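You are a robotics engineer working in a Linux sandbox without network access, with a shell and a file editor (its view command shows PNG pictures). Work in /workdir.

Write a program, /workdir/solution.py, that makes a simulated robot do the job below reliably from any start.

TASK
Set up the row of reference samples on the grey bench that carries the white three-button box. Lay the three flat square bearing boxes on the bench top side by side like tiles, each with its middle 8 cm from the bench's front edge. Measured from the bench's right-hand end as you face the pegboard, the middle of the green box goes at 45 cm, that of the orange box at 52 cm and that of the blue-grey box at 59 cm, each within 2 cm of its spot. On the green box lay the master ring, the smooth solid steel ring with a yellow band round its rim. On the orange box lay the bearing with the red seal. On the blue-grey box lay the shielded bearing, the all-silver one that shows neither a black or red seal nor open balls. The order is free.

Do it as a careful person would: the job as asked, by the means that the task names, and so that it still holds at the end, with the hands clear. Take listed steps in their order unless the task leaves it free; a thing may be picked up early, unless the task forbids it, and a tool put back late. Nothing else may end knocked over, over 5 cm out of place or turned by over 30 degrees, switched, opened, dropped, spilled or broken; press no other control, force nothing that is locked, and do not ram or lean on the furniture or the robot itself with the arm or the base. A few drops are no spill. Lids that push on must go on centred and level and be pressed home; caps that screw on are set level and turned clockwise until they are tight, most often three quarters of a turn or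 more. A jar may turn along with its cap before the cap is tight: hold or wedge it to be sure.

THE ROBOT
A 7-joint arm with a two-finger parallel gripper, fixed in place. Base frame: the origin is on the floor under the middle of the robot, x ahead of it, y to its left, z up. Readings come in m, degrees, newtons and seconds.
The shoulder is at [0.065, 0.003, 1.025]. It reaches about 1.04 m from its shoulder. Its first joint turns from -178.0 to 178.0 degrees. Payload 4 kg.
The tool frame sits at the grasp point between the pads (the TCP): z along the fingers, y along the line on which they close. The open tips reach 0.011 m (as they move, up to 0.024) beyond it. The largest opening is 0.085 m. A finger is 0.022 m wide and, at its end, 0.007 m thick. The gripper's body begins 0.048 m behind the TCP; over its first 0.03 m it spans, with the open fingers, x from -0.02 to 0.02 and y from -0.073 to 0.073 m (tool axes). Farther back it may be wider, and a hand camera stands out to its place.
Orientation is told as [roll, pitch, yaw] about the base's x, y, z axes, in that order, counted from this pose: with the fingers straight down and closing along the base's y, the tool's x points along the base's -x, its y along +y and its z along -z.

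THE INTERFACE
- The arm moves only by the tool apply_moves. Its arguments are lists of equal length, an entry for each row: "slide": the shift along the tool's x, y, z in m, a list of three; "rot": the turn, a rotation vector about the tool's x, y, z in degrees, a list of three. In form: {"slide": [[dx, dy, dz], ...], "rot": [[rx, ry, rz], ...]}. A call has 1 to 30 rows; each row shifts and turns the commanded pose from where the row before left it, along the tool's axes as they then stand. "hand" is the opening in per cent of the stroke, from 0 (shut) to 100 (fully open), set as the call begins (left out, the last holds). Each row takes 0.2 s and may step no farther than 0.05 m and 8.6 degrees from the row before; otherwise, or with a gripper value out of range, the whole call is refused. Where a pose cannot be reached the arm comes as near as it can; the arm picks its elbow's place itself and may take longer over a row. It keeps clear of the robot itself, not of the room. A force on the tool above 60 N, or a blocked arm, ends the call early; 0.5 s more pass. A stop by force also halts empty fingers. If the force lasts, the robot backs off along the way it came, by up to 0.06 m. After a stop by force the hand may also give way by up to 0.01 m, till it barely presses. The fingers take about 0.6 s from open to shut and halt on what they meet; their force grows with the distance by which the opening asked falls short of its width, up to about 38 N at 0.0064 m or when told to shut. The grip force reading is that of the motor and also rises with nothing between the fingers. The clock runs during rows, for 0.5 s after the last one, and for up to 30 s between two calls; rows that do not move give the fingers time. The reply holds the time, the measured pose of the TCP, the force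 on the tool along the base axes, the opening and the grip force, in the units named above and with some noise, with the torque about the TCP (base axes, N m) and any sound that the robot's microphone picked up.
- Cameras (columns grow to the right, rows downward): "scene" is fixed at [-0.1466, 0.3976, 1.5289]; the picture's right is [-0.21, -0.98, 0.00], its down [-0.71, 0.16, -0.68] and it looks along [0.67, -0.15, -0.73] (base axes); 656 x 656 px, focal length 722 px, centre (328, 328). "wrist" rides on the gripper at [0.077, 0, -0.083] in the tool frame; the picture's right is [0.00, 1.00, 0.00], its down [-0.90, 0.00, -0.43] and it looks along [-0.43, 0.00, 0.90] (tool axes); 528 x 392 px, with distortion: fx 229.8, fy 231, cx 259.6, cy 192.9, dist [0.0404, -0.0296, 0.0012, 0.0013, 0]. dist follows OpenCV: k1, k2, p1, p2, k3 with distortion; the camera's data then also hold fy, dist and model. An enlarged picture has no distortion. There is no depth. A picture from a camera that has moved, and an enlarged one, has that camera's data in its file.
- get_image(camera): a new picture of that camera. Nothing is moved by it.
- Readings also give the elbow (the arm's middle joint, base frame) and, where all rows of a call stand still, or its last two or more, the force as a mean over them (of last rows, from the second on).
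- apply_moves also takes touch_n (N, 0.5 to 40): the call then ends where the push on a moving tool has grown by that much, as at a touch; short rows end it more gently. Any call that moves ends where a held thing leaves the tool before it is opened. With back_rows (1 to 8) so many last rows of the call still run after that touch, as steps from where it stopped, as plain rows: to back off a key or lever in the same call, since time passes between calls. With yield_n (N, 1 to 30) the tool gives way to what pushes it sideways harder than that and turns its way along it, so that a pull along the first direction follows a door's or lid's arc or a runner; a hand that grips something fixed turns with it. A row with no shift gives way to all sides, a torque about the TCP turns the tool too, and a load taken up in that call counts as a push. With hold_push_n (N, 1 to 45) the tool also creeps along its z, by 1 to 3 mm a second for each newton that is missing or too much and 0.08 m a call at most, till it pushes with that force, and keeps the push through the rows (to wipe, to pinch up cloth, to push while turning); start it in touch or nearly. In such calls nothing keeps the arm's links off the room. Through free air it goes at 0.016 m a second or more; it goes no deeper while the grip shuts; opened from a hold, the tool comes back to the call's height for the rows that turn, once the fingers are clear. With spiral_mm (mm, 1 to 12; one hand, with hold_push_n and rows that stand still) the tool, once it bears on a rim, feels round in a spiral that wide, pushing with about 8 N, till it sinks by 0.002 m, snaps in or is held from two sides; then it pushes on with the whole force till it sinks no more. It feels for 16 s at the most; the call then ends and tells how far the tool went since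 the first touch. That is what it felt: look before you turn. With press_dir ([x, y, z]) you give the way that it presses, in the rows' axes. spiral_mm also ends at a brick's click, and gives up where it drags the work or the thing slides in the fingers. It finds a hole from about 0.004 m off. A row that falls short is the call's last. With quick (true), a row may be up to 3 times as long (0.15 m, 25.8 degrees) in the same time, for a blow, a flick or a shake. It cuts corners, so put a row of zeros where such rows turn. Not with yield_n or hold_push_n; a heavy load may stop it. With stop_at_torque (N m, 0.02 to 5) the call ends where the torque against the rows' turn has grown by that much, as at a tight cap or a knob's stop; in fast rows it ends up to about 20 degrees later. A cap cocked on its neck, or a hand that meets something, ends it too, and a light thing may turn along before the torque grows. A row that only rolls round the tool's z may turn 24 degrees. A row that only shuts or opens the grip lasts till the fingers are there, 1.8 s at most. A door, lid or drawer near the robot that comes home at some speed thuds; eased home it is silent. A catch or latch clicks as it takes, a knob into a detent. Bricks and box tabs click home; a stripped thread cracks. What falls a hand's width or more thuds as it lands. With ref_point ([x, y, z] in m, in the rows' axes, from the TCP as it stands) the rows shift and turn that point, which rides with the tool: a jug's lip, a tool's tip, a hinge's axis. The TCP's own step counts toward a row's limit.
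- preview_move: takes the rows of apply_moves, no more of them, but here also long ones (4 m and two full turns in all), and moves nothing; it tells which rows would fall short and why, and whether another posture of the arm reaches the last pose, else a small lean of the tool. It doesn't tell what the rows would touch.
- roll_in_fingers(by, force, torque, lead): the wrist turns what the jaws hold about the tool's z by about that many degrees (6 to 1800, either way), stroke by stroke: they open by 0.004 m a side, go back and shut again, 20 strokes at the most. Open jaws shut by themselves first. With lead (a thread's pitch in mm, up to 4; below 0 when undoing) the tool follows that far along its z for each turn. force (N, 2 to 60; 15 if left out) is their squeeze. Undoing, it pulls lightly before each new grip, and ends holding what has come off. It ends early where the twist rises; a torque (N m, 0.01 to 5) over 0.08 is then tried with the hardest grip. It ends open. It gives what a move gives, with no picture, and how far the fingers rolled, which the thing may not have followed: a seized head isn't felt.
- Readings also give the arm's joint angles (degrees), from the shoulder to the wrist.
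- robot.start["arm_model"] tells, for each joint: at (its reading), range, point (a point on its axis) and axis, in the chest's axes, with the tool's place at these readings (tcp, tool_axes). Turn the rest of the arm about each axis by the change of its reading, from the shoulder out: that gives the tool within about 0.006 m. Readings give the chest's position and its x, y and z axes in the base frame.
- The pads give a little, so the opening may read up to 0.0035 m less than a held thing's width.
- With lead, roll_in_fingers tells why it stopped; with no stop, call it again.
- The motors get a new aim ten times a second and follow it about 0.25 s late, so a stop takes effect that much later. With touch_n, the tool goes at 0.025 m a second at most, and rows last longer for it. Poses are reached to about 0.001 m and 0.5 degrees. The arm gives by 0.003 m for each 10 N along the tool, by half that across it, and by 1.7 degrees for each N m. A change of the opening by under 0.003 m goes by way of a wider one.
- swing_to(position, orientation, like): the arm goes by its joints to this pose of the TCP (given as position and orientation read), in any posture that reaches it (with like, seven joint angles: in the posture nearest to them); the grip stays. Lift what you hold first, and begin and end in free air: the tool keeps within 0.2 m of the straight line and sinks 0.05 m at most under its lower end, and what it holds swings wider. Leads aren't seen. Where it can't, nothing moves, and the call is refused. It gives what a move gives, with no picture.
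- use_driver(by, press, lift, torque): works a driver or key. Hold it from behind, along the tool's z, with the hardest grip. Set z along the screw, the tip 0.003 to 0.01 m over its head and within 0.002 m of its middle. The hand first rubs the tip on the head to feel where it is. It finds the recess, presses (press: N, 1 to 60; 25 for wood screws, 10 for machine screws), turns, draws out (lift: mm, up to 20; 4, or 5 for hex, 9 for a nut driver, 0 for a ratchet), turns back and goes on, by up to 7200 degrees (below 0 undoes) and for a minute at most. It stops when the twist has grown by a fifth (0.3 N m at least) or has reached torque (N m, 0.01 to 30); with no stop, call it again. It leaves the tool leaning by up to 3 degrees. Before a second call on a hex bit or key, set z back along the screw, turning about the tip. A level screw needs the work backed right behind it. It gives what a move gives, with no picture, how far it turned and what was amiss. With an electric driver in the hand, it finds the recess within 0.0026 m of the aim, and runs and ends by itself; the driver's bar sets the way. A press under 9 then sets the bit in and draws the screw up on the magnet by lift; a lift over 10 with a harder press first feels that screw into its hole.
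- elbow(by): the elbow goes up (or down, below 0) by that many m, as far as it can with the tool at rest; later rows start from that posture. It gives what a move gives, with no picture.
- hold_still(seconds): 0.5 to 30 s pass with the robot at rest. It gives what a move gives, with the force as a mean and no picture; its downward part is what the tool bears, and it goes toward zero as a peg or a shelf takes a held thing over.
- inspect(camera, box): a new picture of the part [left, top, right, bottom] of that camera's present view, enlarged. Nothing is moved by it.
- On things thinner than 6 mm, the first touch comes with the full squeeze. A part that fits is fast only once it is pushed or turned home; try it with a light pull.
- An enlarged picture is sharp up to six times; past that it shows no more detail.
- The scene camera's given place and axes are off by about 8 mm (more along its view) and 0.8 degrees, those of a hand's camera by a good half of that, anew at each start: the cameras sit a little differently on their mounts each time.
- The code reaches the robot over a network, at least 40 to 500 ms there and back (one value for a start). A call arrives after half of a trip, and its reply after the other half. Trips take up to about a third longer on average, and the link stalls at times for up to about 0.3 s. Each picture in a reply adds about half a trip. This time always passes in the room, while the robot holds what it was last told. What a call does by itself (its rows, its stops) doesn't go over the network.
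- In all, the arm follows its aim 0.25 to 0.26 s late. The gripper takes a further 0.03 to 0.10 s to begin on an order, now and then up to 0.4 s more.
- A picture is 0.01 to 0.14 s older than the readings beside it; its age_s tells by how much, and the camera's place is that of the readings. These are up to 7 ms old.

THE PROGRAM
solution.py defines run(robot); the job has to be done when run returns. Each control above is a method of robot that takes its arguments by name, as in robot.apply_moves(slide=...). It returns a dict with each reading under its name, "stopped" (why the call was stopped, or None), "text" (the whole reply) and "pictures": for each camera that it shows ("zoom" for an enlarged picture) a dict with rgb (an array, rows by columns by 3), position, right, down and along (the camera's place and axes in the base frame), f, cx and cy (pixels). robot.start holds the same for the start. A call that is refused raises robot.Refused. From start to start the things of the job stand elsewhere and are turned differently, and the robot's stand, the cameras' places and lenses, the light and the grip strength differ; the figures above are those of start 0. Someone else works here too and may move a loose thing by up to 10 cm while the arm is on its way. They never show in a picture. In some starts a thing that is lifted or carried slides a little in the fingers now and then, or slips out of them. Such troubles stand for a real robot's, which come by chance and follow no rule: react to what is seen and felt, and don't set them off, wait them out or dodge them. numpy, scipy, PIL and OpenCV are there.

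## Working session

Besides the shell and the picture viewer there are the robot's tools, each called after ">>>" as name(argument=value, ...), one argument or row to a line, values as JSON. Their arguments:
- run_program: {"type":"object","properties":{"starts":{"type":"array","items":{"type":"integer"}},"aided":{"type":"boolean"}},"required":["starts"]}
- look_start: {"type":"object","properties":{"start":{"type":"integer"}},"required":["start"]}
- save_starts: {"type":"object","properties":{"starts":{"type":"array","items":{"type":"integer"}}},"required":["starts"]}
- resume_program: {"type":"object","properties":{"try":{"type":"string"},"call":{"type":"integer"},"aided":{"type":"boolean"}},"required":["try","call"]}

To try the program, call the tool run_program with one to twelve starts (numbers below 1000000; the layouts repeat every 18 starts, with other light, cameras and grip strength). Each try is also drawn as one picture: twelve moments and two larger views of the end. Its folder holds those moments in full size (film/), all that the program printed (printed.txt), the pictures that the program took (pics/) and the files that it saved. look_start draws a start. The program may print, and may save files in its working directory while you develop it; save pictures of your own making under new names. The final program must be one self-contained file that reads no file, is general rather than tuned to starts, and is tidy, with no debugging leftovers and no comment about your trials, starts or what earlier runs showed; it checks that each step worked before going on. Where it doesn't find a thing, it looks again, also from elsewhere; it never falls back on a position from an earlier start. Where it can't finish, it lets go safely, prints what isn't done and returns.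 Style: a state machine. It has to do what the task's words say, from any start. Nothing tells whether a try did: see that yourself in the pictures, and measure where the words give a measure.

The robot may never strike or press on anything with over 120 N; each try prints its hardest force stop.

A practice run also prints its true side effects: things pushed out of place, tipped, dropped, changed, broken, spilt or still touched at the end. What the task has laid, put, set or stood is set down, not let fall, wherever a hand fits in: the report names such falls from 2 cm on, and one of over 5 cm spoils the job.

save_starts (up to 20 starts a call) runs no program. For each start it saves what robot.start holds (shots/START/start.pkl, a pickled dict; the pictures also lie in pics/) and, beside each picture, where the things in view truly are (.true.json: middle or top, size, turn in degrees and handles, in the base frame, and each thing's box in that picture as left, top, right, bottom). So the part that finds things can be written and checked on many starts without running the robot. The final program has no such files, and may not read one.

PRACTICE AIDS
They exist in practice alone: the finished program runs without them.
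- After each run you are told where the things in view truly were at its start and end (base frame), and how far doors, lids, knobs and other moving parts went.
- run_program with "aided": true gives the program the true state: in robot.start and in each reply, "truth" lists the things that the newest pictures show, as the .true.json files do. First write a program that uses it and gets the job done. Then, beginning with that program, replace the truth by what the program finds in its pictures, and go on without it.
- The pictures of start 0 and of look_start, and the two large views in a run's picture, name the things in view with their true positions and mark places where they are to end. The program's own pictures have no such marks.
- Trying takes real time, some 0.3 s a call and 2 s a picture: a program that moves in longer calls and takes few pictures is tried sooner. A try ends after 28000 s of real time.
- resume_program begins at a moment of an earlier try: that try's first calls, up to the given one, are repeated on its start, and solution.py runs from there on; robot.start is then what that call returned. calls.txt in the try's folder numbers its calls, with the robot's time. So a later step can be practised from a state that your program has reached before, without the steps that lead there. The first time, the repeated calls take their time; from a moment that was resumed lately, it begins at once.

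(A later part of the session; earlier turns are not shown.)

>>> run_program(
  starts=[0,2,4,7,10,13,15,17],
  aided=true,
)

```text
start 0: the program ran to its end; ended at 71 s after 42 calls; force stops 0; side effects: none; picture: runs/004_start0/film.png
truly, at the start (base frame, m): bearing box middle [0.269, 0.495, 0.811], turned -45.0 degrees; width bench top top [0.447, 0.599, 0.8], turned -45.0 degrees; bearing box middle [0.389, 0.389, 0.811], turned -45.0 degrees; bearing box middle [0.502, 0.276, 0.81], turned -45.0 degrees; width master ring middle [0.396, 0.523, 0.808], turned 72.0 degrees; red sealed bearing middle [0.583, 0.156, 0.808], turned -17.0 degrees; shielded bearing middle [0.601, 0.382, 0.808], turned -19.0 degrees; inner ring middle [0.583, 0.156, 0.808], turned to -0.0 degrees (shut 0.0, open 360.0); width bench upper right drawer key middle [0.56, -0.063, 0.713], turned to -0.0 degrees (shut 0.0, open 90.0); width gauge start button middle [0.67, 0.268, 0.858], slid to -0.0 (shut 0.0, open 0.004); m-six by twenty-two cap screw middle [0.604, 0.296, 0.805], turned -25.0 degrees; width bench upper right drawer middle [0.642, 0.027, 0.652], slid to 0.0 (shut 0.0, open 0.3)
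truly, at the end (base frame, m): bearing box middle [0.269, 0.495, 0.811], turned -45.0 degrees; width bench top top [0.447, 0.599, 0.8], turned -45.0 degrees; bearing box middle [0.389, 0.389, 0.811], turned -45.0 degrees; bearing box middle [0.502, 0.276, 0.81], turned -45.0 degrees; width master ring middle [0.396, 0.523, 0.808], turned 72.0 degrees; red sealed bearing middle [0.583, 0.156, 0.808], turned -17.0 degrees; shielded bearing middle [0.601, 0.382, 0.808], turned -19.0 degrees; inner ring middle [0.456, 0.463, 0.808], turned to -0.0 degrees (shut 0.0, open 360.0); black sealed bearing middle [0.456, 0.463, 0.808], turned 9.0 degrees; inner ring middle [0.516, 0.403, 0.808], turned to -0.0 degrees (shut 0.0, open 360.0); open bearing middle [0.516, 0.403, 0.808], turned -171.0 degrees; inner ring middle [0.601, 0.382, 0.808], turned to -0.0 degrees (shut 0.0, open 360.0); m-six by twenty-two cap screw middle [0.604, 0.296, 0.805], turned -25.0 degrees; locating mandrel middle [0.537, 0.502, 0.817], turned -45.0 degrees; sensor bracket middle [0.484, 0.562, 0.821], turned 55.0 degrees; toe clamp middle [0.608, 0.474, 0.818], turned 15.0 degrees
truly, parts that move: inner ring turns from 0 (shut) to 360 (open) degrees: -0 at the start, -0 to -0 on the way, -0 at the end; width bench upper right drawer key turns from 0 (shut) to 90 (open) degrees: -0 at the start, -0 to -0 on the way, -0 at the end; width gauge start button slides from 0 (shut) to 4 (open) mm: -0 at the start, -0 to -0 on the way, -0 at the end; width bench upper right drawer slides from 0 (shut) to 300 (open) mm: 0 at the start, 0 to 0 on the way, 0 at the end; inner ring turns from 0 (shut) to 360 (open) degrees: -0 at the start, -0 to -0 on the way, -0 at the end; inner ring turns from 0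 (shut) to 360 (open) degrees: -0 at the start, -0 to -0 on the way, -0 at the end; inner ring turns from 0 (shut) to 360 (open) degrees: -0 at the start, -0 to -0 on the way, -0 at the end; inner ring turns from 0 (shut) to 360 (open) degrees: -0 at the start, -0 to -0 on the way, -0 at the end
[59.8, 21.4, 16.6, 65.0, -5.9, 94.6, 5.2] [0.1418, 0.1309, 1.4166]
[58.8, 22.5, -2.7, 62.9, 0.8, 94.4, 68.8] [0.1454, 0.1331, 1.4133]
[59.0, 22.7, 29.9, 64.7, -11.0, 95.0, -62.6] [0.148, 0.1378, 1.4115]
[69.6, 35.7, 30.7, 74.4, -18.1, 74.8, -83.9] [0.1508, 0.2294, 1.3663]
[49.3, 37.5, 9.8, 67.3, -5.9, 75.8, 4.9] [0.2346, 0.1905, 1.3581]
[33.3, 37.9, -10.8, 67.2, 6.8, 75.2, 91.5] [0.2786, 0.1382, 1.3561]
[20.4, 27.5, 12.3, 84.9, -5.9, 68.4, 37.4] [0.2426, 0.0631, 1.399]
[5.5, 40.6, 12.1, 61.6, -7.9, 78.7, 50.6] [0.3333, 0.0239, 1.341]
[0.4, 47.4, 11.8, 48.5, -9.0, 84.5, 53.1] [0.3697, -0.0021, 1.3096]
{'width master ring': array([0.396, 0.523, 0.808]), 'red sealed bearing': array([0.583, 0.156, 0.808]), 'shielded bearing': array([0.601, 0.382, 0.808]), 'open bearing': array([0.51614719, 0.4032132 , 0.808     ]), 'black sealed bearing': array([0.45604311, 0.46331728, 0.808     ])}
[58.8, 25.7, 33.5, 87.1, -28.1, 77.5, -64.6] [0.1644, 0.1539, 1.4024]
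time_s: 70.7
position: [0.3778, 0.3328, 1.0014]
orientation: [0.2, -14.3, 135.0]
ft_force: [0.9, -0.1, 1.3]
wrist_torque: [0.0, -0.01, 0.0]
width: 0.085
grip_force: 0.1
joint angles: [50.4, 24.3, 20.4, 86.8, -22.9, 75.2, -69.5]
elbow: [0.1775, 0.1316, 1.4086]
out of reach, approached as far as the arm can: row 1
chest position: [0.0, 0.0, 1.0246]
chest axes: [[1.0, 0.0, 0.0], [0.0, 1.0, 0.0], [0.0, 0.0, 1.0]]

start 2: the program ran to its end; ended at 67 s after 42 calls; force stops 0; side effects: none; picture: runs/004_start2/film.png
truly, at the start (base frame, m): bearing box middle [0.217, 0.617, 0.811], turned -45.0 degrees; width bench top top [0.447, 0.67, 0.8], turned -45.0 degrees; bearing box middle [0.337, 0.511, 0.811], turned -45.0 degrees; bearing box middle [0.45, 0.398, 0.81], turned -45.0 degrees; width master ring middle [0.327, 0.639, 0.808], turned -59.0 degrees; red sealed bearing middle [0.549, 0.257, 0.808], turned -45.0 degrees; shielded bearing middle [0.549, 0.504, 0.808], turned -19.0 degrees; black sealed bearing middle [0.404, 0.585, 0.808], turned 9.0 degrees; inner ring middle [0.404, 0.585, 0.808], turned to -0.0 degrees (shut 0.0, open 360.0); open bearing middle [0.465, 0.525, 0.808], turned -171.0 degrees; inner ring middle [0.465, 0.525, 0.808], turned to -0.0 degrees (shut 0.0, open 360.0)
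truly, at the end (base frame, m): bearing box middle [0.217, 0.617, 0.811], turned -45.0 degrees; width bench top top [0.447, 0.67, 0.8], turned -45.0 degrees; bearing box middle [0.337, 0.511, 0.811], turned -45.0 degrees; bearing box middle [0.45, 0.398, 0.81], turned -45.0 degrees; width master ring middle [0.327, 0.639, 0.808], turned -59.0 degrees; red sealed bearing middle [0.549, 0.257, 0.808], turned -45.0 degrees; shielded bearing middle [0.549, 0.504, 0.808], turned -19.0 degrees; open bearing middle [0.465, 0.525, 0.808], turned -171.0 degrees; inner ring middle [0.465, 0.525, 0.808], turned to -0.0 degrees (shut 0.0, open 360.0); m-six by twenty-two cap screw middle [0.552, 0.418, 0.805], turned -25.0 degrees; black sealed bearing middle [0.404, 0.585, 0.808], turned 9.0 degrees; inner ring middle [0.404, 0.585, 0.808], turned to -0.0 degrees (shut 0.0, open 360.0); inner ring middle [0.549, 0.504, 0.808], turned to -0.0 degrees (shut 0.0, open 360.0); inner ring middle [0.549, 0.257, 0.808], turned to -0.0 degrees (shut 0.0, open 360.0); locating mandrel middle [0.486, 0.624, 0.817], turned -45.0 degrees; toe clamp middle [0.556, 0.596, 0.818], turned 15.0 degrees
truly, parts that move: inner ring turns from 0 (shut) to 360 (open) degrees: -0 at the start, -0 to -0 on the way, -0 at the end; inner ring turns from 0 (shut) to 360 (open) degrees: -0 at the start, -0 to -0 on the way, -0 at the end; inner ring turns from 0 (shut) to 360 (open) degrees: -0 at the start, -0 to -0 on the way, -0 at the end; inner ring turns from 0 (shut) to 360 (open) degrees: -0 at the start, -0 to -0 on the way, -0 at the end; width gauge start button slides from 0 (shut) to 4 (open) mm: -0 at the start, -0 to -0 on the way, -0 at the end; width gauge zero button slides from 0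 (shut) to 4 (open) mm: -0 at the start, -0 to -0 on the way, -0 at the end; width gauge stop button slides from 0 (shut) to 4 (open) mm: -0 at the start, -0 to -0 on the way, -0 at the end; inner ring turns from 0 (shut) to 360 (open) degrees: -0 at the start, -0 to -0 on the way, -0 at the end
[61.9, 33.3, 1.2, 45.0, -0.8, 101.8, 0.6] [0.1743, 0.2048, 1.3781]
[65.2, 35.4, -15.6, 42.8, 9.6, 102.8, 65.8] [0.1674, 0.2158, 1.3689]
[59.8, 34.0, 14.6, 44.4, -8.7, 102.4, -68.2] [0.1833, 0.2003, 1.372]
[70.9, 45.7, 18.2, 52.6, -12.8, 83.2, -101.0] [0.1673, 0.2833, 1.32]
[55.8, 47.0, 0.3, 49.0, -0.2, 84.1, -10.8] [0.2377, 0.2513, 1.312]
[43.6, 47.0, -19.0, 51.2, 13.8, 83.4, 76.5] [0.2848, 0.2072, 1.3129]
[21.6, 30.1, 2.4, 80.0, -1.4, 70.1, 25.8] [0.2581, 0.0729, 1.3862]
[8.3, 41.0, 3.2, 60.5, -2.0, 78.3, 39.5] [0.3349, 0.0321, 1.3415]
[3.7, 47.6, 3.2, 47.7, -2.4, 85.0, 43.8] [0.3699, 0.0145, 1.3076]
{'width master ring': array([0.327, 0.639, 0.808]), 'red sealed bearing': array([0.549, 0.257, 0.808]), 'shielded bearing': array([0.549, 0.504, 0.808]), 'black sealed bearing': array([0.40404311, 0.58531728, 0.808     ]), 'open bearing': array([0.46414719, 0.5252132 , 0.808     ])}
[54.9, 30.1, 20.0, 77.9, -24.8, 76.9, -75.9] [0.1851, 0.1723, 1.3859]
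time_s: 67.4
position: [0.3777, 0.4018, 0.9987]
orientation: [0.1, -14.3, 134.9]
ft_force: [-0.3, 0.1, 0.6]
wrist_torque: [-0.02, 0.0, -0.02]
width: 0.085
grip_force: 0.0
joint angles: [54.9, 30.2, 20.0, 77.8, -24.8, 76.9, -75.9]
elbow: [0.1873, 0.1722, 1.3845]
out of reach, approached as far as the arm can: row 1
chest position: [-0.0001, -0.0001, 1.0248]
chest axes: [[1.0, 0.0, 0.0], [0.0, 1.0, 0.0], [0.0, 0.0, 1.0]]

start 4: the program ran to its end; ended at 63 s after 42 calls; force stops 0; side effects: none; picture: runs/004_start4/film.png
truly, at the start (base frame, m): bearing box middle [0.283, 0.551, 0.811], turned -45.0 degrees; width bench top top [0.518, 0.599, 0.8], turned -45.0 degrees; bearing box middle [0.404, 0.445, 0.811], turned -45.0 degrees; bearing box middle [0.517, 0.332, 0.81], turned -45.0 degrees; width master ring middle [0.411, 0.579, 0.808], turned 72.0 degrees; red sealed bearing middle [0.593, 0.209, 0.808], turned -116.0 degrees; shielded bearing middle [0.616, 0.438, 0.808], turned -19.0 degrees; open bearing middle [0.531, 0.459, 0.808], turned -171.0 degrees; inner ring middle [0.531, 0.459, 0.808], turned to -0.0 degrees (shut 0.0, open 360.0); black sealed bearing middle [0.471, 0.519, 0.808], turned 9.0 degrees; inner ring middle [0.471, 0.519, 0.808], turned to -0.0 degrees (shut 0.0, open 360.0); inner ring middle [0.593, 0.209, 0.808], turned to -0.0 degrees (shut 0.0, open 360.0); m-six by twenty-two cap screw middle [0.618, 0.352, 0.805], turned -25.0 degrees; inner ring middle [0.616, 0.438, 0.808], turned to -0.0 degrees (shut 0.0, open 360.0); locating mandrel middle [0.552, 0.558, 0.817], turned -45.0 degrees; sensor bracket middle [0.499, 0.618, 0.821], turned 55.0 degrees
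truly, at the end (base frame, m): bearing box middle [0.283, 0.551, 0.811], turned -45.0 degrees; width bench top top [0.518, 0.599, 0.8], turned -45.0 degrees; bearing box middle [0.404, 0.445, 0.811], turned -45.0 degrees; bearing box middle [0.517, 0.332, 0.81], turned -45.0 degrees; width master ring middle [0.411, 0.579, 0.808], turned 72.0 degrees; red sealed bearing middle [0.593, 0.209, 0.808], turned -116.0 degrees; shielded bearing middle [0.616, 0.438, 0.808], turned -19.0 degrees; open bearing middle [0.531, 0.459, 0.808], turned -171.0 degrees; inner ring middle [0.531, 0.459, 0.808], turned to -0.0 degrees (shut 0.0, open 360.0); m-six by twenty-two cap screw middle [0.618, 0.352, 0.805], turned -25.0 degrees; black sealed bearing middle [0.471, 0.519, 0.808], turned 9.0 degrees; inner ring middle [0.471, 0.519, 0.808], turned to -0.0 degrees (shut 0.0, open 360.0); inner ring middle [0.593, 0.209, 0.808], turned to -0.0 degrees (shut 0.0, open 360.0); inner ring middle [0.616, 0.438, 0.808], turned to -0.0 degrees (shut 0.0, open 360.0); locating mandrel middle [0.552, 0.558, 0.817], turned -45.0 degrees; m-six by twenty-two cap screw middle [0.696, 0.411, 0.805], turned 35.0 degrees
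truly, parts that move: inner ring turns from 0 (shut) to 360 (open) degrees: -0 at the start, -0 to -0 on the way, -0 at the end; inner ring turns from 0 (shut) to 360 (open) degrees: -0 at the start, -0 to -0 on the way, -0 at the end; inner ring turns from 0 (shut) to 360 (open) degrees: -0 at the start, -0 to -0 on the way, -0 at the end; inner ring turns from 0 (shut) to 360 (open) degrees: -0 at the start, -0 to -0 on the way, -0 at the end; width gauge start button slides from 0 (shut) to 4 (open) mm: -0 at the start, -0 to -0 on the way, -0 at the end; width gauge zero button slides from 0 (shut) to 4 (open) mm: -0 at the start, -0 to -0 on the way, -0 at the end; inner ring turns from 0 (shut) to 360 (open) degrees: -0 at the start, -0 to -0 on the way, -0 at the end
[58.7, 29.7, 13.8, 51.6, -6.9, 99.3, 4.5] [0.1748, 0.172, 1.3897]
[60.0, 31.1, -5.0, 49.1, 2.8, 99.7, 68.6] [0.1717, 0.1851, 1.3855]
[57.2, 31.6, 28.0, 50.3, -14.4, 101.2, -63.2] [0.1866, 0.1825, 1.3783]
[68.4, 43.4, 30.5, 59.7, -21.0, 81.5, -87.1] [0.174, 0.2706, 1.3266]
[51.6, 45.1, 11.4, 52.9, -7.9, 82.7, 2.4] [0.251, 0.2311, 1.3188]
[38.4, 45.3, -9.3, 53.0, 6.7, 81.9, 89.1] [0.2975, 0.1812, 1.3222]
[17.3, 36.9, 12.4, 68.6, -7.6, 75.4, 39.8] [0.3069, 0.0702, 1.3606]
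[3.2, 53.1, 11.9, 37.1, -9.4, 90.6, 48.7] [0.397, 0.0143, 1.2785]
[-0.9, 56.6, 11.6, 29.0, -9.6, 95.0, 51.3] [0.4107, -0.012, 1.2549]
{'width master ring': array([0.411, 0.579, 0.808]), 'red sealed bearing': array([0.593, 0.209, 0.808]), 'shielded bearing': array([0.616, 0.438, 0.808]), 'open bearing': array([0.53114719, 0.4592132 , 0.808     ]), 'black sealed bearing': array([0.47104311, 0.51931728, 0.808     ])}
[49.2, 33.1, 30.4, 74.9, -29.5, 82.7, -61.7] [0.2179, 0.1682, 1.3765]
time_s: 63.2
position: [0.4494, 0.3322, 0.9992]
orientation: [-0.1, -14.3, 135.0]
ft_force: [0.0, 0.1, 1.1]
wrist_torque: [0.0, -0.02, -0.01]
width: 0.0852
grip_force: 0.0
joint angles: [44.0, 32.1, 21.0, 74.6, -24.8, 80.9, -65.4]
elbow: [0.2249, 0.1537, 1.3792]
out of reach, approached as far as the arm can: row 1
chest position: [0.0001, -0.0, 1.0247]
chest axes: [[1.0, 0.0, 0.0], [0.0, 1.0, 0.0], [0.0, 0.0, 1.0]]

start 7: the program ran to its end; ended at 74 s after 42 calls; force stops 0; side effects: none; picture: runs/004_start7/film.png
truly, at the start (base frame, m): bearing box middle [0.217, 0.547, 0.811], turned -45.0 degrees; width bench top top [0.447, 0.599, 0.8], turned -45.0 degrees; bearing box middle [0.337, 0.441, 0.811], turned -45.0 degrees; bearing box middle [0.45, 0.327, 0.81], turned -45.0 degrees; width master ring middle [0.344, 0.575, 0.808], turned 72.0 degrees; red sealed bearing middle [0.514, 0.248, 0.808], turned -175.0 degrees; shielded bearing middle [0.549, 0.433, 0.808], turned -19.0 degrees; black sealed bearing middle [0.404, 0.515, 0.808], turned 9.0 degrees; inner ring middle [0.404, 0.515, 0.808], turned to -0.0 degrees (shut 0.0, open 360.0); probe holder middle [0.351, 0.66, 0.82], turned -20.0 degrees; inner ring middle [0.465, 0.455, 0.808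], turned to -0.0 degrees (shut 0.0, open 360.0); open bearing middle [0.465, 0.455, 0.808], turned -171.0 degrees; sensor bracket middle [0.433, 0.614, 0.821], turned 55.0 degrees; locating mandrel middle [0.486, 0.554, 0.817], turned -45.0 degrees; toe clamp middle [0.415, 0.702, 0.818], turned 35.0 degrees; m-six by twenty-two cap screw middle [0.481, 0.658, 0.805], turned -45.0 degrees
truly, at the end (base frame, m): bearing box middle [0.217, 0.547, 0.811], turned -45.0 degrees; width bench top top [0.447, 0.599, 0.8], turned -45.0 degrees; bearing box middle [0.337, 0.441, 0.811], turned -45.0 degrees; bearing box middle [0.45, 0.327, 0.81], turned -45.0 degrees; width master ring middle [0.344, 0.575, 0.808], turned 72.0 degrees; red sealed bearing middle [0.514, 0.248, 0.808], turned -175.0 degrees; shielded bearing middle [0.549, 0.433, 0.808], turned -19.0 degrees; inner ring middle [0.465, 0.455, 0.808], turned to -0.0 degrees (shut 0.0, open 360.0); open bearing middle [0.465, 0.455, 0.808], turned -171.0 degrees; inner ring middle [0.514, 0.248, 0.808], turned to -0.0 degrees (shut 0.0, open 360.0); m-six by twenty-two cap screw middle [0.552, 0.347, 0.805], turned -25.0 degrees; black sealed bearing middle [0.404, 0.515, 0.808], turned 9.0 degrees; inner ring middle [0.404, 0.515, 0.808], turned to -0.0 degrees (shut 0.0, open 360.0); inner ring middle [0.549, 0.433, 0.808], turned to -0.0 degrees (shut 0.0, open 360.0); locating mandrel middle [0.486, 0.554, 0.817], turned -45.0 degrees; toe clamp middle [0.556, 0.525, 0.818], turned 15.0 degrees
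truly, parts that move: inner ring turns from 0 (shut) to 360 (open) degrees: -0 at the start, -0 to -0 on the way, -0 at the end; inner ring turns from 0 (shut) to 360 (open) degrees: -0 at the start, -0 to -0 on the way, -0 at the end; inner ring turns from 0 (shut) to 360 (open) degrees: -0 at the start, -0 to -0 on the way, -0 at the end; inner ring turns from 0 (shut) to 360 (open) degrees: -0 at the start, -0 to -0 on the way, -0 at the end; width gauge start button slides from 0 (shut) to 4 (open) mm: -0 at the start, -0 to -0 on the way, -0 at the end; width gauge zero button slides from 0 (shut) to 4 (open) mm: -0 at the start, -0 to -0 on the way, -0 at the end; inner ring turns from 0 (shut) to 360 (open) degrees: -0 at the start, -0 to -0 on the way, -0 at the end
[58.6, 23.2, 1.3, 61.7, -0.5, 95.3, 0.7] [0.1544, 0.1383, 1.4117]
[59.1, 25.4, -17.2, 59.5, 7.4, 96.0, 63.9] [0.1541, 0.1493, 1.4075]
[57.5, 23.6, 14.5, 61.6, -6.1, 95.4, -66.8] [0.155, 0.1428, 1.4075]
[70.1, 36.4, 18.3, 70.4, -11.0, 75.2, -97.2] [0.1483, 0.233, 1.3593]
[50.1, 37.9, -3.2, 66.6, 2.2, 75.4, -8.3] [0.2333, 0.1964, 1.3593]
[33.7, 39.8, -25.0, 66.9, 15.7, 76.4, 78.0] [0.2848, 0.1427, 1.3503]
[11.4, 27.2, -1.5, 84.9, 0.7, 67.7, 31.9] [0.2478, 0.0331, 1.3984]
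[-0.1, 40.5, -0.1, 61.3, 0.3, 78.4, 44.9] [0.333, -0.0054, 1.3457]
[-4.1, 47.3, 0.0, 48.3, 0.0, 84.2, 49.1] [0.3668, -0.0296, 1.3087]
{'width master ring': array([0.344, 0.575, 0.808]), 'red sealed bearing': array([0.514, 0.248, 0.808]), 'shielded bearing': array([0.549, 0.433, 0.808]), 'black sealed bearing': array([0.40404311, 0.51431728, 0.808     ]), 'open bearing': array([0.46414719, 0.4542132 , 0.808     ])}
[50.2, 24.1, 20.3, 87.4, -22.8, 74.4, -69.3] [0.1769, 0.1283, 1.4072]
time_s: 74.1
position: [0.3791, 0.3312, 1.0002]
orientation: [-0.2, -14.1, 134.9]
ft_force: [0.1, -0.1, 0.3]
wrist_torque: [0.0, 0.0, -0.02]
width: 0.0854
grip_force: 0.0
joint angles: [50.2, 24.1, 20.3, 87.4, -22.8, 74.5, -69.3]
elbow: [0.1769, 0.1283, 1.4072]
out of reach, approached as far as the arm can: row 1
chest position: [0.0, -0.0, 1.0247]
chest axes: [[1.0, 0.0, 0.0], [0.0, 1.0, 0.0], [0.0, 0.0, 1.0]]

start 10: the program ran to its end; ended at 66 s after 42 calls; force stops 0; side effects: none; picture: runs/004_start10/film.png
truly, at the start (base frame, m): bearing box middle [0.305, 0.529, 0.811], turned -45.0 degrees; width bench top top [0.483, 0.635, 0.8], turned -45.0 degrees; bearing box middle [0.426, 0.423, 0.811], turned -45.0 degrees; bearing box middle [0.539, 0.31, 0.81], turned -45.0 degrees; width master ring middle [0.433, 0.557, 0.808], turned 72.0 degrees; red sealed bearing middle [0.581, 0.222, 0.808], turned -115.0 degrees; shielded bearing middle [0.638, 0.416, 0.808], turned -19.0 degrees; inner ring middle [0.493, 0.497, 0.808], turned to -0.0 degrees (shut 0.0, open 360.0); black sealed bearing middle [0.493, 0.497, 0.808], turned 9.0 degrees; probe holder middle [0.44, 0.642, 0.82], turned -20.0 degrees; sensor bracket middle [0.521, 0.596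, 0.821], turned 55.0 degrees; open bearing middle [0.553, 0.437, 0.808], turned -171.0 degrees; inner ring middle [0.553, 0.437, 0.808], turned to -0.0 degrees (shut 0.0, open 360.0); toe clamp middle [0.503, 0.684, 0.818], turned 35.0 degrees; locating mandrel middle [0.574, 0.536, 0.817], turned -45.0 degrees
truly, at the end (base frame, m): bearing box middle [0.305, 0.529, 0.811], turned -45.0 degrees; width bench top top [0.483, 0.635, 0.8], turned -45.0 degrees; bearing box middle [0.426, 0.423, 0.811], turned -45.0 degrees; bearing box middle [0.539, 0.31, 0.81], turned -45.0 degrees; width master ring middle [0.433, 0.557, 0.808], turned 72.0 degrees; red sealed bearing middle [0.581, 0.222, 0.808], turned -115.0 degrees; shielded bearing middle [0.638, 0.416, 0.808], turned -19.0 degrees; inner ring middle [0.493, 0.497, 0.808], turned to -0.0 degrees (shut 0.0, open 360.0); black sealed bearing middle [0.493, 0.497, 0.808], turned 9.0 degrees; open bearing middle [0.553, 0.437, 0.808], turned -171.0 degrees; inner ring middle [0.553, 0.437, 0.808], turned to -0.0 degrees (shut 0.0, open 360.0); inner ring middle [0.581, 0.222, 0.808], turned to -0.0 degrees (shut 0.0, open 360.0); inner ring middle [0.638, 0.416, 0.808], turned to -0.0 degrees (shut 0.0, open 360.0); locating mandrel middle [0.574, 0.536, 0.817], turned -45.0 degrees; m-six by twenty-two cap screw middle [0.64, 0.33, 0.805], turned -25.0 degrees; sensor bracket middle [0.521, 0.596, 0.821], turned 55.0 degrees
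truly, parts that move: inner ring turns from 0 (shut) to 360 (open) degrees: -0 at the start, -0 to -0 on the way, -0 at the end; inner ring turns from 0 (shut) to 360 (open) degrees: -0 at the start, -0 to -0 on the way, -0 at the end; inner ring turns from 0 (shut) to 360 (open) degrees: -0 at the start, -0 to -0 on the way, -0 at the end; inner ring turns from 0 (shut) to 360 (open) degrees: -0 at the start, -0 to -0 on the way, -0 at the end; inner ring turns from 0 (shut) to 360 (open) degrees: -0 at the start, -0 to -0 on the way, -0 at the end; width gauge start button slides from 0 (shut) to 4 (open) mm: -0 at the start, -0 to -0 on the way, -0 at the end; width gauge zero button slides from 0 (shut) to 4 (open) mm: -0 at the start, -0 to -0 on the way, -0 at the end
[49.4, 29.1, 1.2, 52.2, -0.8, 98.7, 0.9] [0.1984, 0.1513, 1.3927]
[51.8, 31.6, -16.5, 49.4, 9.0, 100.0, 64.8] [0.201, 0.1716, 1.3861]
[48.5, 30.1, 15.7, 51.3, -8.1, 99.7, -67.4] [0.2029, 0.1553, 1.3863]
[59.5, 41.3, 16.4, 61.0, -11.0, 79.0, -89.9] [0.2062, 0.2368, 1.3394]
[43.3, 45.3, -2.0, 52.1, 1.6, 82.8, 0.4] [0.2801, 0.2018, 1.3212]
[30.9, 47.3, -21.4, 51.0, 15.4, 83.7, 87.5] [0.3282, 0.153, 1.3122]
[14.7, 32.9, -1.5, 75.2, 1.3, 71.8, 28.4] [0.2812, 0.0535, 1.3771]
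[2.8, 46.6, -0.8, 50.1, 0.5, 83.4, 41.5] [0.3658, 0.0082, 1.3144]
[-1.0, 55.0, -0.6, 32.6, 0.4, 92.5, 46.0] [0.4043, -0.0115, 1.2685]
{'width master ring': array([0.433, 0.557, 0.808]), 'red sealed bearing': array([0.581, 0.222, 0.808]), 'shielded bearing': array([0.638, 0.416, 0.808]), 'black sealed bearing': array([0.49304311, 0.49731728, 0.808     ]), 'open bearing': array([0.55314719, 0.4372132 , 0.808     ])}
[46.7, 30.5, 15.4, 76.3, -22.1, 78.2, -72.6] [0.2107, 0.1536, 1.3845]
time_s: 66.1
position: [0.4129, 0.368, 1.0006]
orientation: [0.0, -14.2, 135.2]
ft_force: [0.6, 0.0, -0.3]
wrist_torque: [0.04, 0.01, 0.0]
width: 0.0853
grip_force: 0.1
joint angles: [46.7, 30.5, 15.4, 76.2, -22.1, 78.2, -72.6]
elbow: [0.2151, 0.1534, 1.3881]
out of reach, approached as far as the arm can: row 1
chest position: [-0.0, -0.0001, 1.0248]
chest axes: [[1.0, 0.0, 0.0], [0.0, 1.0, 0.0], [0.0, 0.0, 1.0]]

start 13: the program ran to its end; ended at 62 s after 42 calls; force stops 0; side effects: none; picture: runs/004_start13/film.png
truly, at the start (base frame, m): bearing box middle [0.264, 0.5, 0.811], turned -45.0 degrees; width bench top top [0.447, 0.599, 0.8], turned -45.0 degrees; bearing box middle [0.384, 0.394, 0.811], turned -45.0 degrees; bearing box middle [0.497, 0.281, 0.81], turned -45.0 degrees; width master ring middle [0.391, 0.528, 0.808], turned 72.0 degrees; red sealed bearing middle [0.543, 0.208, 0.808], turned -8.0 degrees; shielded bearing middle [0.596, 0.387, 0.808], turned -19.0 degrees; inner ring middle [0.451, 0.468, 0.808], turned to -0.0 degrees (shut 0.0, open 360.0); black sealed bearing middle [0.451, 0.468, 0.808], turned 9.0 degrees; probe holder middle [0.398, 0.613, 0.82], turned -20.0 degrees; sensor bracket middle [0.479, 0.567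, 0.821], turned 55.0 degrees; inner ring middle [0.511, 0.408, 0.808], turned to -0.0 degrees (shut 0.0, open 360.0); open bearing middle [0.511, 0.408, 0.808], turned -171.0 degrees
truly, at the end (base frame, m): bearing box middle [0.264, 0.5, 0.811], turned -45.0 degrees; width bench top top [0.447, 0.599, 0.8], turned -45.0 degrees; bearing box middle [0.384, 0.394, 0.811], turned -45.0 degrees; bearing box middle [0.497, 0.281, 0.81], turned -45.0 degrees; width master ring middle [0.391, 0.528, 0.808], turned 72.0 degrees; red sealed bearing middle [0.543, 0.208, 0.808], turned -8.0 degrees; shielded bearing middle [0.596, 0.387, 0.808], turned -19.0 degrees; inner ring middle [0.511, 0.408, 0.808], turned to -0.0 degrees (shut 0.0, open 360.0); open bearing middle [0.511, 0.408, 0.808], turned -171.0 degrees; inner ring middle [0.451, 0.468, 0.808], turned to -0.0 degrees (shut 0.0, open 360.0); black sealed bearing middle [0.451, 0.468, 0.808], turned 9.0 degrees; inner ring middle [0.543, 0.208, 0.808], turned to -0.0 degrees (shut 0.0, open 360.0); m-six by twenty-two cap screw middle [0.599, 0.301, 0.805], turned -25.0 degrees; inner ring middle [0.596, 0.387, 0.808], turned to -0.0 degrees (shut 0.0, open 360.0); locating mandrel middle [0.532, 0.507, 0.817], turned -45.0 degrees; sensor bracket middle [0.479, 0.567, 0.821], turned 55.0 degrees
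truly, parts that move: inner ring turns from 0 (shut) to 360 (open) degrees: -0 at the start, -0 to -0 on the way, -0 at the end; inner ring turns from 0 (shut) to 360 (open) degrees: -0 at the start, -0 to -0 on the way, -0 at the end; inner ring turns from 0 (shut) to 360 (open) degrees: -0 at the start, -0 to -0 on the way, -0 at the end; inner ring turns from 0 (shut) to 360 (open) degrees: -0 at the start, -0 to -0 on the way, -0 at the end; inner ring turns from 0 (shut) to 360 (open) degrees: -0 at the start, -0 to -0 on the way, -0 at the end; width gauge start button slides from 0 (shut) to 4 (open) mm: -0 at the start, -0 to -0 on the way, -0 at the end; width gauge zero button slides from 0 (shut) to 4 (open) mm: -0 at the start, -0 to -0 on the way, -0 at the end
[57.8, 21.4, 12.0, 64.6, -4.2, 94.5, 3.5] [0.1459, 0.1288, 1.4147]
[57.1, 22.8, -7.1, 62.6, 2.7, 94.6, 67.4] [0.1536, 0.1355, 1.4128]
[58.4, 22.8, 27.9, 64.4, -10.6, 95.0, -62.6] [0.15, 0.1389, 1.4124]
[68.4, 35.3, 26.8, 74.2, -15.7, 74.3, -86.5] [0.1578, 0.2251, 1.3651]
[47.9, 37.2, 6.1, 67.6, -3.8, 75.4, 2.7] [0.2335, 0.1898, 1.3583]
[32.5, 38.5, -14.3, 66.9, 9.3, 75.5, 88.5] [0.2834, 0.136, 1.3565]
[17.9, 27.9, 8.5, 84.4, -4.2, 68.4, 36.4] [0.2496, 0.0562, 1.3944]
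[3.8, 40.3, 8.8, 62.0, -5.9, 78.0, 49.3] [0.3329, 0.0131, 1.3431]
[-0.9, 47.4, 8.7, 48.4, -6.6, 84.6, 52.2] [0.3707, -0.0068, 1.3091]
{'width master ring': array([0.391, 0.528, 0.808]), 'red sealed bearing': array([0.543, 0.208, 0.808]), 'shielded bearing': array([0.596, 0.387, 0.808]), 'black sealed bearing': array([0.45104311, 0.46831728, 0.808     ]), 'open bearing': array([0.51114719, 0.4082132 , 0.808     ])}
[56.0, 25.0, 29.1, 87.6, -26.3, 76.0, -66.1] [0.1706, 0.1448, 1.4043]
time_s: 62.2
position: [0.3785, 0.3314, 0.9993]
orientation: [0.0, -14.2, 135.0]
ft_force: [0.5, 0.2, 0.3]
wrist_torque: [0.03, -0.01, -0.01]
width: 0.0853
grip_force: 0.1
joint angles: [45.1, 23.8, 12.6, 87.0, -19.7, 73.6, -72.1]
elbow: [0.1853, 0.1184, 1.4102]
out of reach, approached as far as the arm can: row 1
chest position: [0.0001, -0.0, 1.0249]
chest axes: [[1.0, 0.0, 0.0], [0.0, 1.0, 0.0], [0.0, 0.0, 1.0]]

start 15: the program ran to its end; ended at 76 s after 42 calls; force stops 0; side effects: none; picture: runs/004_start15/film.png
truly, at the start (base frame, m): bearing box middle [0.301, 0.533, 0.811], turned -45.0 degrees; width bench top top [0.482, 0.635, 0.8], turned -45.0 degrees; bearing box middle [0.421, 0.427, 0.811], turned -45.0 degrees; bearing box middle [0.534, 0.314, 0.81], turned -45.0 degrees; width master ring middle [0.428, 0.562, 0.808], turned 72.0 degrees; red sealed bearing middle [0.64, 0.154, 0.808], turned -142.0 degrees; shielded bearing middle [0.633, 0.42, 0.808], turned -19.0 degrees; inner ring middle [0.488, 0.502, 0.808], turned to -0.0 degrees (shut 0.0, open 360.0); black sealed bearing middle [0.488, 0.502, 0.808], turned 9.0 degrees; probe holder middle [0.435, 0.646, 0.82], turned -20.0 degrees; open bearing middle [0.549, 0.441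, 0.808], turned -171.0 degrees; inner ring middle [0.549, 0.441, 0.808], turned to -0.0 degrees (shut 0.0, open 360.0); sensor bracket middle [0.517, 0.601, 0.821], turned 55.0 degrees
truly, at the end (base frame, m): bearing box middle [0.301, 0.533, 0.811], turned -45.0 degrees; width bench top top [0.482, 0.635, 0.8], turned -45.0 degrees; bearing box middle [0.421, 0.427, 0.811], turned -45.0 degrees; bearing box middle [0.534, 0.314, 0.81], turned -45.0 degrees; width master ring middle [0.428, 0.562, 0.808], turned 72.0 degrees; red sealed bearing middle [0.64, 0.154, 0.808], turned -142.0 degrees; shielded bearing middle [0.633, 0.42, 0.808], turned -19.0 degrees; inner ring middle [0.488, 0.502, 0.808], turned to -0.0 degrees (shut 0.0, open 360.0); black sealed bearing middle [0.488, 0.502, 0.808], turned 9.0 degrees; open bearing middle [0.549, 0.441, 0.808], turned -171.0 degrees; inner ring middle [0.549, 0.441, 0.808], turned to -0.0 degrees (shut 0.0, open 360.0); m-six by twenty-two cap screw middle [0.636, 0.334, 0.805], turned -25.0 degrees; inner ring middle [0.633, 0.42, 0.808], turned to -0.0 degrees (shut 0.0, open 360.0); locating mandrel middle [0.57, 0.54, 0.817], turned -45.0 degrees; sensor bracket middle [0.517, 0.601, 0.821], turned 55.0 degrees; toe clamp middle [0.64, 0.512, 0.818], turned 15.0 degrees
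truly, parts that move: inner ring turns from 0 (shut) to 360 (open) degrees: -0 at the start, -0 to -0 on the way, -0 at the end; inner ring turns from 0 (shut) to 360 (open) degrees: -0 at the start, -0 to -0 on the way, -0 at the end; inner ring turns from 0 (shut) to 360 (open) degrees: -0 at the start, -0 to -0 on the way, -0 at the end; inner ring turns from 0 (shut) to 360 (open) degrees: -0 at the start, -0 to -0 on the way, -0 at the end; width gauge start button slides from 0 (shut) to 4 (open) mm: -0 at the start, -0 to -0 on the way, -0 at the end; inner ring turns from 0 (shut) to 360 (open) degrees: -0 at the start, -0 to -0 on the way, -0 at the end; width gauge zero button slides from 0 (shut) to 4 (open) mm: -0 at the start, -0 to -0 on the way, -0 at the end
[50.0, 29.1, 0.8, 52.2, -0.5, 98.6, 0.6] [0.1976, 0.1558, 1.3933]
[52.1, 31.5, -16.9, 49.7, 9.1, 99.7, 64.8] [0.194, 0.1711, 1.384]
[49.0, 30.3, 15.3, 51.0, -7.9, 99.6, -67.6] [0.2044, 0.1589, 1.3883]
[61.1, 41.4, 18.1, 60.9, -11.9, 79.5, -90.1] [0.2023, 0.2417, 1.3403]
[43.5, 45.2, -2.3, 52.6, 1.7, 82.3, -0.3] [0.2784, 0.203, 1.3214]
[31.5, 47.1, -21.6, 51.4, 15.7, 83.8, 86.8] [0.3267, 0.1536, 1.3126]
[14.0, 33.1, -2.0, 75.3, 0.9, 71.5, 29.2] [0.2859, 0.049, 1.3783]
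[2.8, 46.2, -0.9, 50.7, 0.8, 83.2, 41.2] [0.3616, 0.0072, 1.3197]
[-0.7, 54.2, -0.6, 34.4, 0.6, 91.4, 45.2] [0.402, -0.0114, 1.2703]
{'width master ring': array([0.428, 0.562, 0.808]), 'red sealed bearing': array([0.64 , 0.154, 0.808]), 'shielded bearing': array([0.633, 0.42 , 0.808]), 'black sealed bearing': array([0.48804311, 0.50131728, 0.808     ]), 'open bearing': array([0.54814719, 0.4412132 , 0.808     ])}
[48.3, 30.6, 18.4, 76.2, -23.6, 79.2, -71.5] [0.2069, 0.1599, 1.3848]
time_s: 76.0
position: [0.4126, 0.3661, 1.0022]
orientation: [0.4, -14.3, 135.0]
ft_force: [0.7, -0.3, -0.1]
wrist_torque: [0.01, 0.0, 0.0]
width: 0.0851
grip_force: 0.1
joint angles: [48.3, 30.6, 18.4, 76.2, -23.5, 79.3, -71.5]
elbow: [0.2069, 0.1599, 1.3848]
out of reach, approached as far as the arm can: row 1
chest position: [-0.0001, 0.0002, 1.0248]
chest axes: [[1.0, 0.0, 0.0], [0.0, 1.0, 0.0], [0.0, 0.0, 1.0]]

start 17: the program ran to its end; ended at 65 s after 42 calls; force stops 0; side effects: none; picture: runs/004_start17/film.png
truly, at the start (base frame, m): bearing box middle [0.344, 0.49, 0.811], turned -45.0 degrees; width bench top top [0.518, 0.599, 0.8], turned -45.0 degrees; bearing box middle [0.465, 0.384, 0.811], turned -45.0 degrees; bearing box middle [0.578, 0.271, 0.81], turned -45.0 degrees; width master ring middle [0.472, 0.518, 0.808], turned 72.0 degrees; red sealed bearing middle [0.663, 0.163, 0.808], turned -97.0 degrees; shielded bearing middle [0.677, 0.377, 0.808], turned -19.0 degrees; inner ring middle [0.532, 0.458, 0.808], turned to -0.0 degrees (shut 0.0, open 360.0); black sealed bearing middle [0.532, 0.458, 0.808], turned 9.0 degrees; probe holder middle [0.479, 0.603, 0.82], turned -20.0 degrees; sensor bracket middle [0.56, 0.557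, 0.821], turned 55.0 degrees; inner ring middle [0.592, 0.398, 0.808], turned to -0.0 degrees (shut 0.0, open 360.0); open bearing middle [0.592, 0.398, 0.808], turned -171.0 degrees; locating mandrel middle [0.613, 0.497, 0.817], turned -45.0 degrees; toe clamp middle [0.542, 0.646, 0.818], turned 35.0 degrees
truly, at the end (base frame, m): bearing box middle [0.344, 0.49, 0.811], turned -45.0 degrees; width bench top top [0.518, 0.599, 0.8], turned -45.0 degrees; bearing box middle [0.465, 0.384, 0.811], turned -45.0 degrees; bearing box middle [0.578, 0.271, 0.81], turned -45.0 degrees; width master ring middle [0.472, 0.518, 0.808], turned 72.0 degrees; red sealed bearing middle [0.663, 0.163, 0.808], turned -97.0 degrees; shielded bearing middle [0.677, 0.377, 0.808], turned -19.0 degrees; inner ring middle [0.532, 0.458, 0.808], turned to -0.0 degrees (shut 0.0, open 360.0); black sealed bearing middle [0.532, 0.458, 0.808], turned 9.0 degrees; inner ring middle [0.592, 0.398, 0.808], turned to -0.0 degrees (shut 0.0, open 360.0); open bearing middle [0.592, 0.398, 0.808], turned -171.0 degrees; locating mandrel middle [0.613, 0.497, 0.817], turned -45.0 degrees; inner ring middle [0.677, 0.377, 0.808], turned to -0.0 degrees (shut 0.0, open 360.0); m-six by twenty-two cap screw middle [0.679, 0.291, 0.805], turned -25.0 degrees; sensor bracket middle [0.56, 0.557, 0.821], turned 55.0 degrees; width gauge start button middle [0.741, 0.267, 0.858], slid to -0.0 (shut 0.0, open 0.004)
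truly, parts that move: inner ring turns from 0 (shut) to 360 (open) degrees: -0 at the start, -0 to -0 on the way, -0 at the end; inner ring turns from 0 (shut) to 360 (open) degrees: -0 at the start, -0 to -0 on the way, -0 at the end; inner ring turns from 0 (shut) to 360 (open) degrees: -0 at the start, -0 to -0 on the way, -0 at the end; inner ring turns from 0 (shut) to 360 (open) degrees: -0 at the start, -0 to -0 on the way, -0 at the end; width gauge start button slides from 0 (shut) to 4 (open) mm: -0 at the start, -0 to -0 on the way, -0 at the end; inner ring turns from 0 (shut) to 360 (open) degrees: -0 at the start, -0 to -0 on the way, -0 at the end; width gauge zero button slides from 0 (shut) to 4 (open) mm: -0 at the start, -0 to -0 on the way, -0 at the end
[50.3, 28.9, 14.6, 53.0, -7.2, 98.9, 4.9] [0.1935, 0.1549, 1.3919]
[51.4, 30.2, -4.2, 50.7, 2.4, 98.9, 69.3] [0.1955, 0.1621, 1.3919]
[49.3, 30.6, 29.2, 52.2, -14.7, 100.3, -63.2] [0.2084, 0.1628, 1.3843]
[59.4, 41.6, 27.5, 62.7, -18.1, 79.7, -79.8] [0.2107, 0.2392, 1.3334]
[41.8, 45.9, 7.7, 51.0, -5.6, 83.6, 9.1] [0.2895, 0.1963, 1.3181]
[30.3, 47.4, -10.6, 49.0, 7.9, 83.9, 97.0] [0.328, 0.1503, 1.3098]
[16.1, 36.4, 10.4, 69.2, -6.5, 74.8, 38.7] [0.2998, 0.0618, 1.3661]
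[2.6, 53.1, 9.9, 36.8, -8.0, 90.6, 48.5] [0.3963, 0.0096, 1.2771]
[-1.3, 56.6, 9.9, 28.9, -8.0, 94.7, 50.9] [0.4129, -0.0142, 1.2534]
{'width master ring': array([0.472, 0.518, 0.808]), 'red sealed bearing': array([0.663, 0.163, 0.808]), 'shielded bearing': array([0.677, 0.377, 0.808]), 'black sealed bearing': array([0.53204311, 0.45831728, 0.808     ]), 'open bearing': array([0.59214719, 0.3982132 , 0.808     ])}
[46.7, 32.6, 26.1, 74.3, -27.2, 82.5, -63.2] [0.2203, 0.1642, 1.3774]
time_s: 65.0
position: [0.4494, 0.3309, 1.0012]
orientation: [0.2, -14.3, 135.2]
ft_force: [-0.6, 0.0, -0.6]
wrist_torque: [0.01, 0.01, 0.0]
width: 0.0853
grip_force: 0.1
joint angles: [38.5, 31.6, 11.5, 73.9, -19.9, 80.1, -68.9]
elbow: [0.2358, 0.1344, 1.3806]
out of reach, approached as far as the arm can: row 1
chest position: [0.0, -0.0001, 1.0247]
chest axes: [[1.0, 0.0, 0.0], [0.0, 1.0, 0.0], [0.0, 0.0, 1.0]]
```

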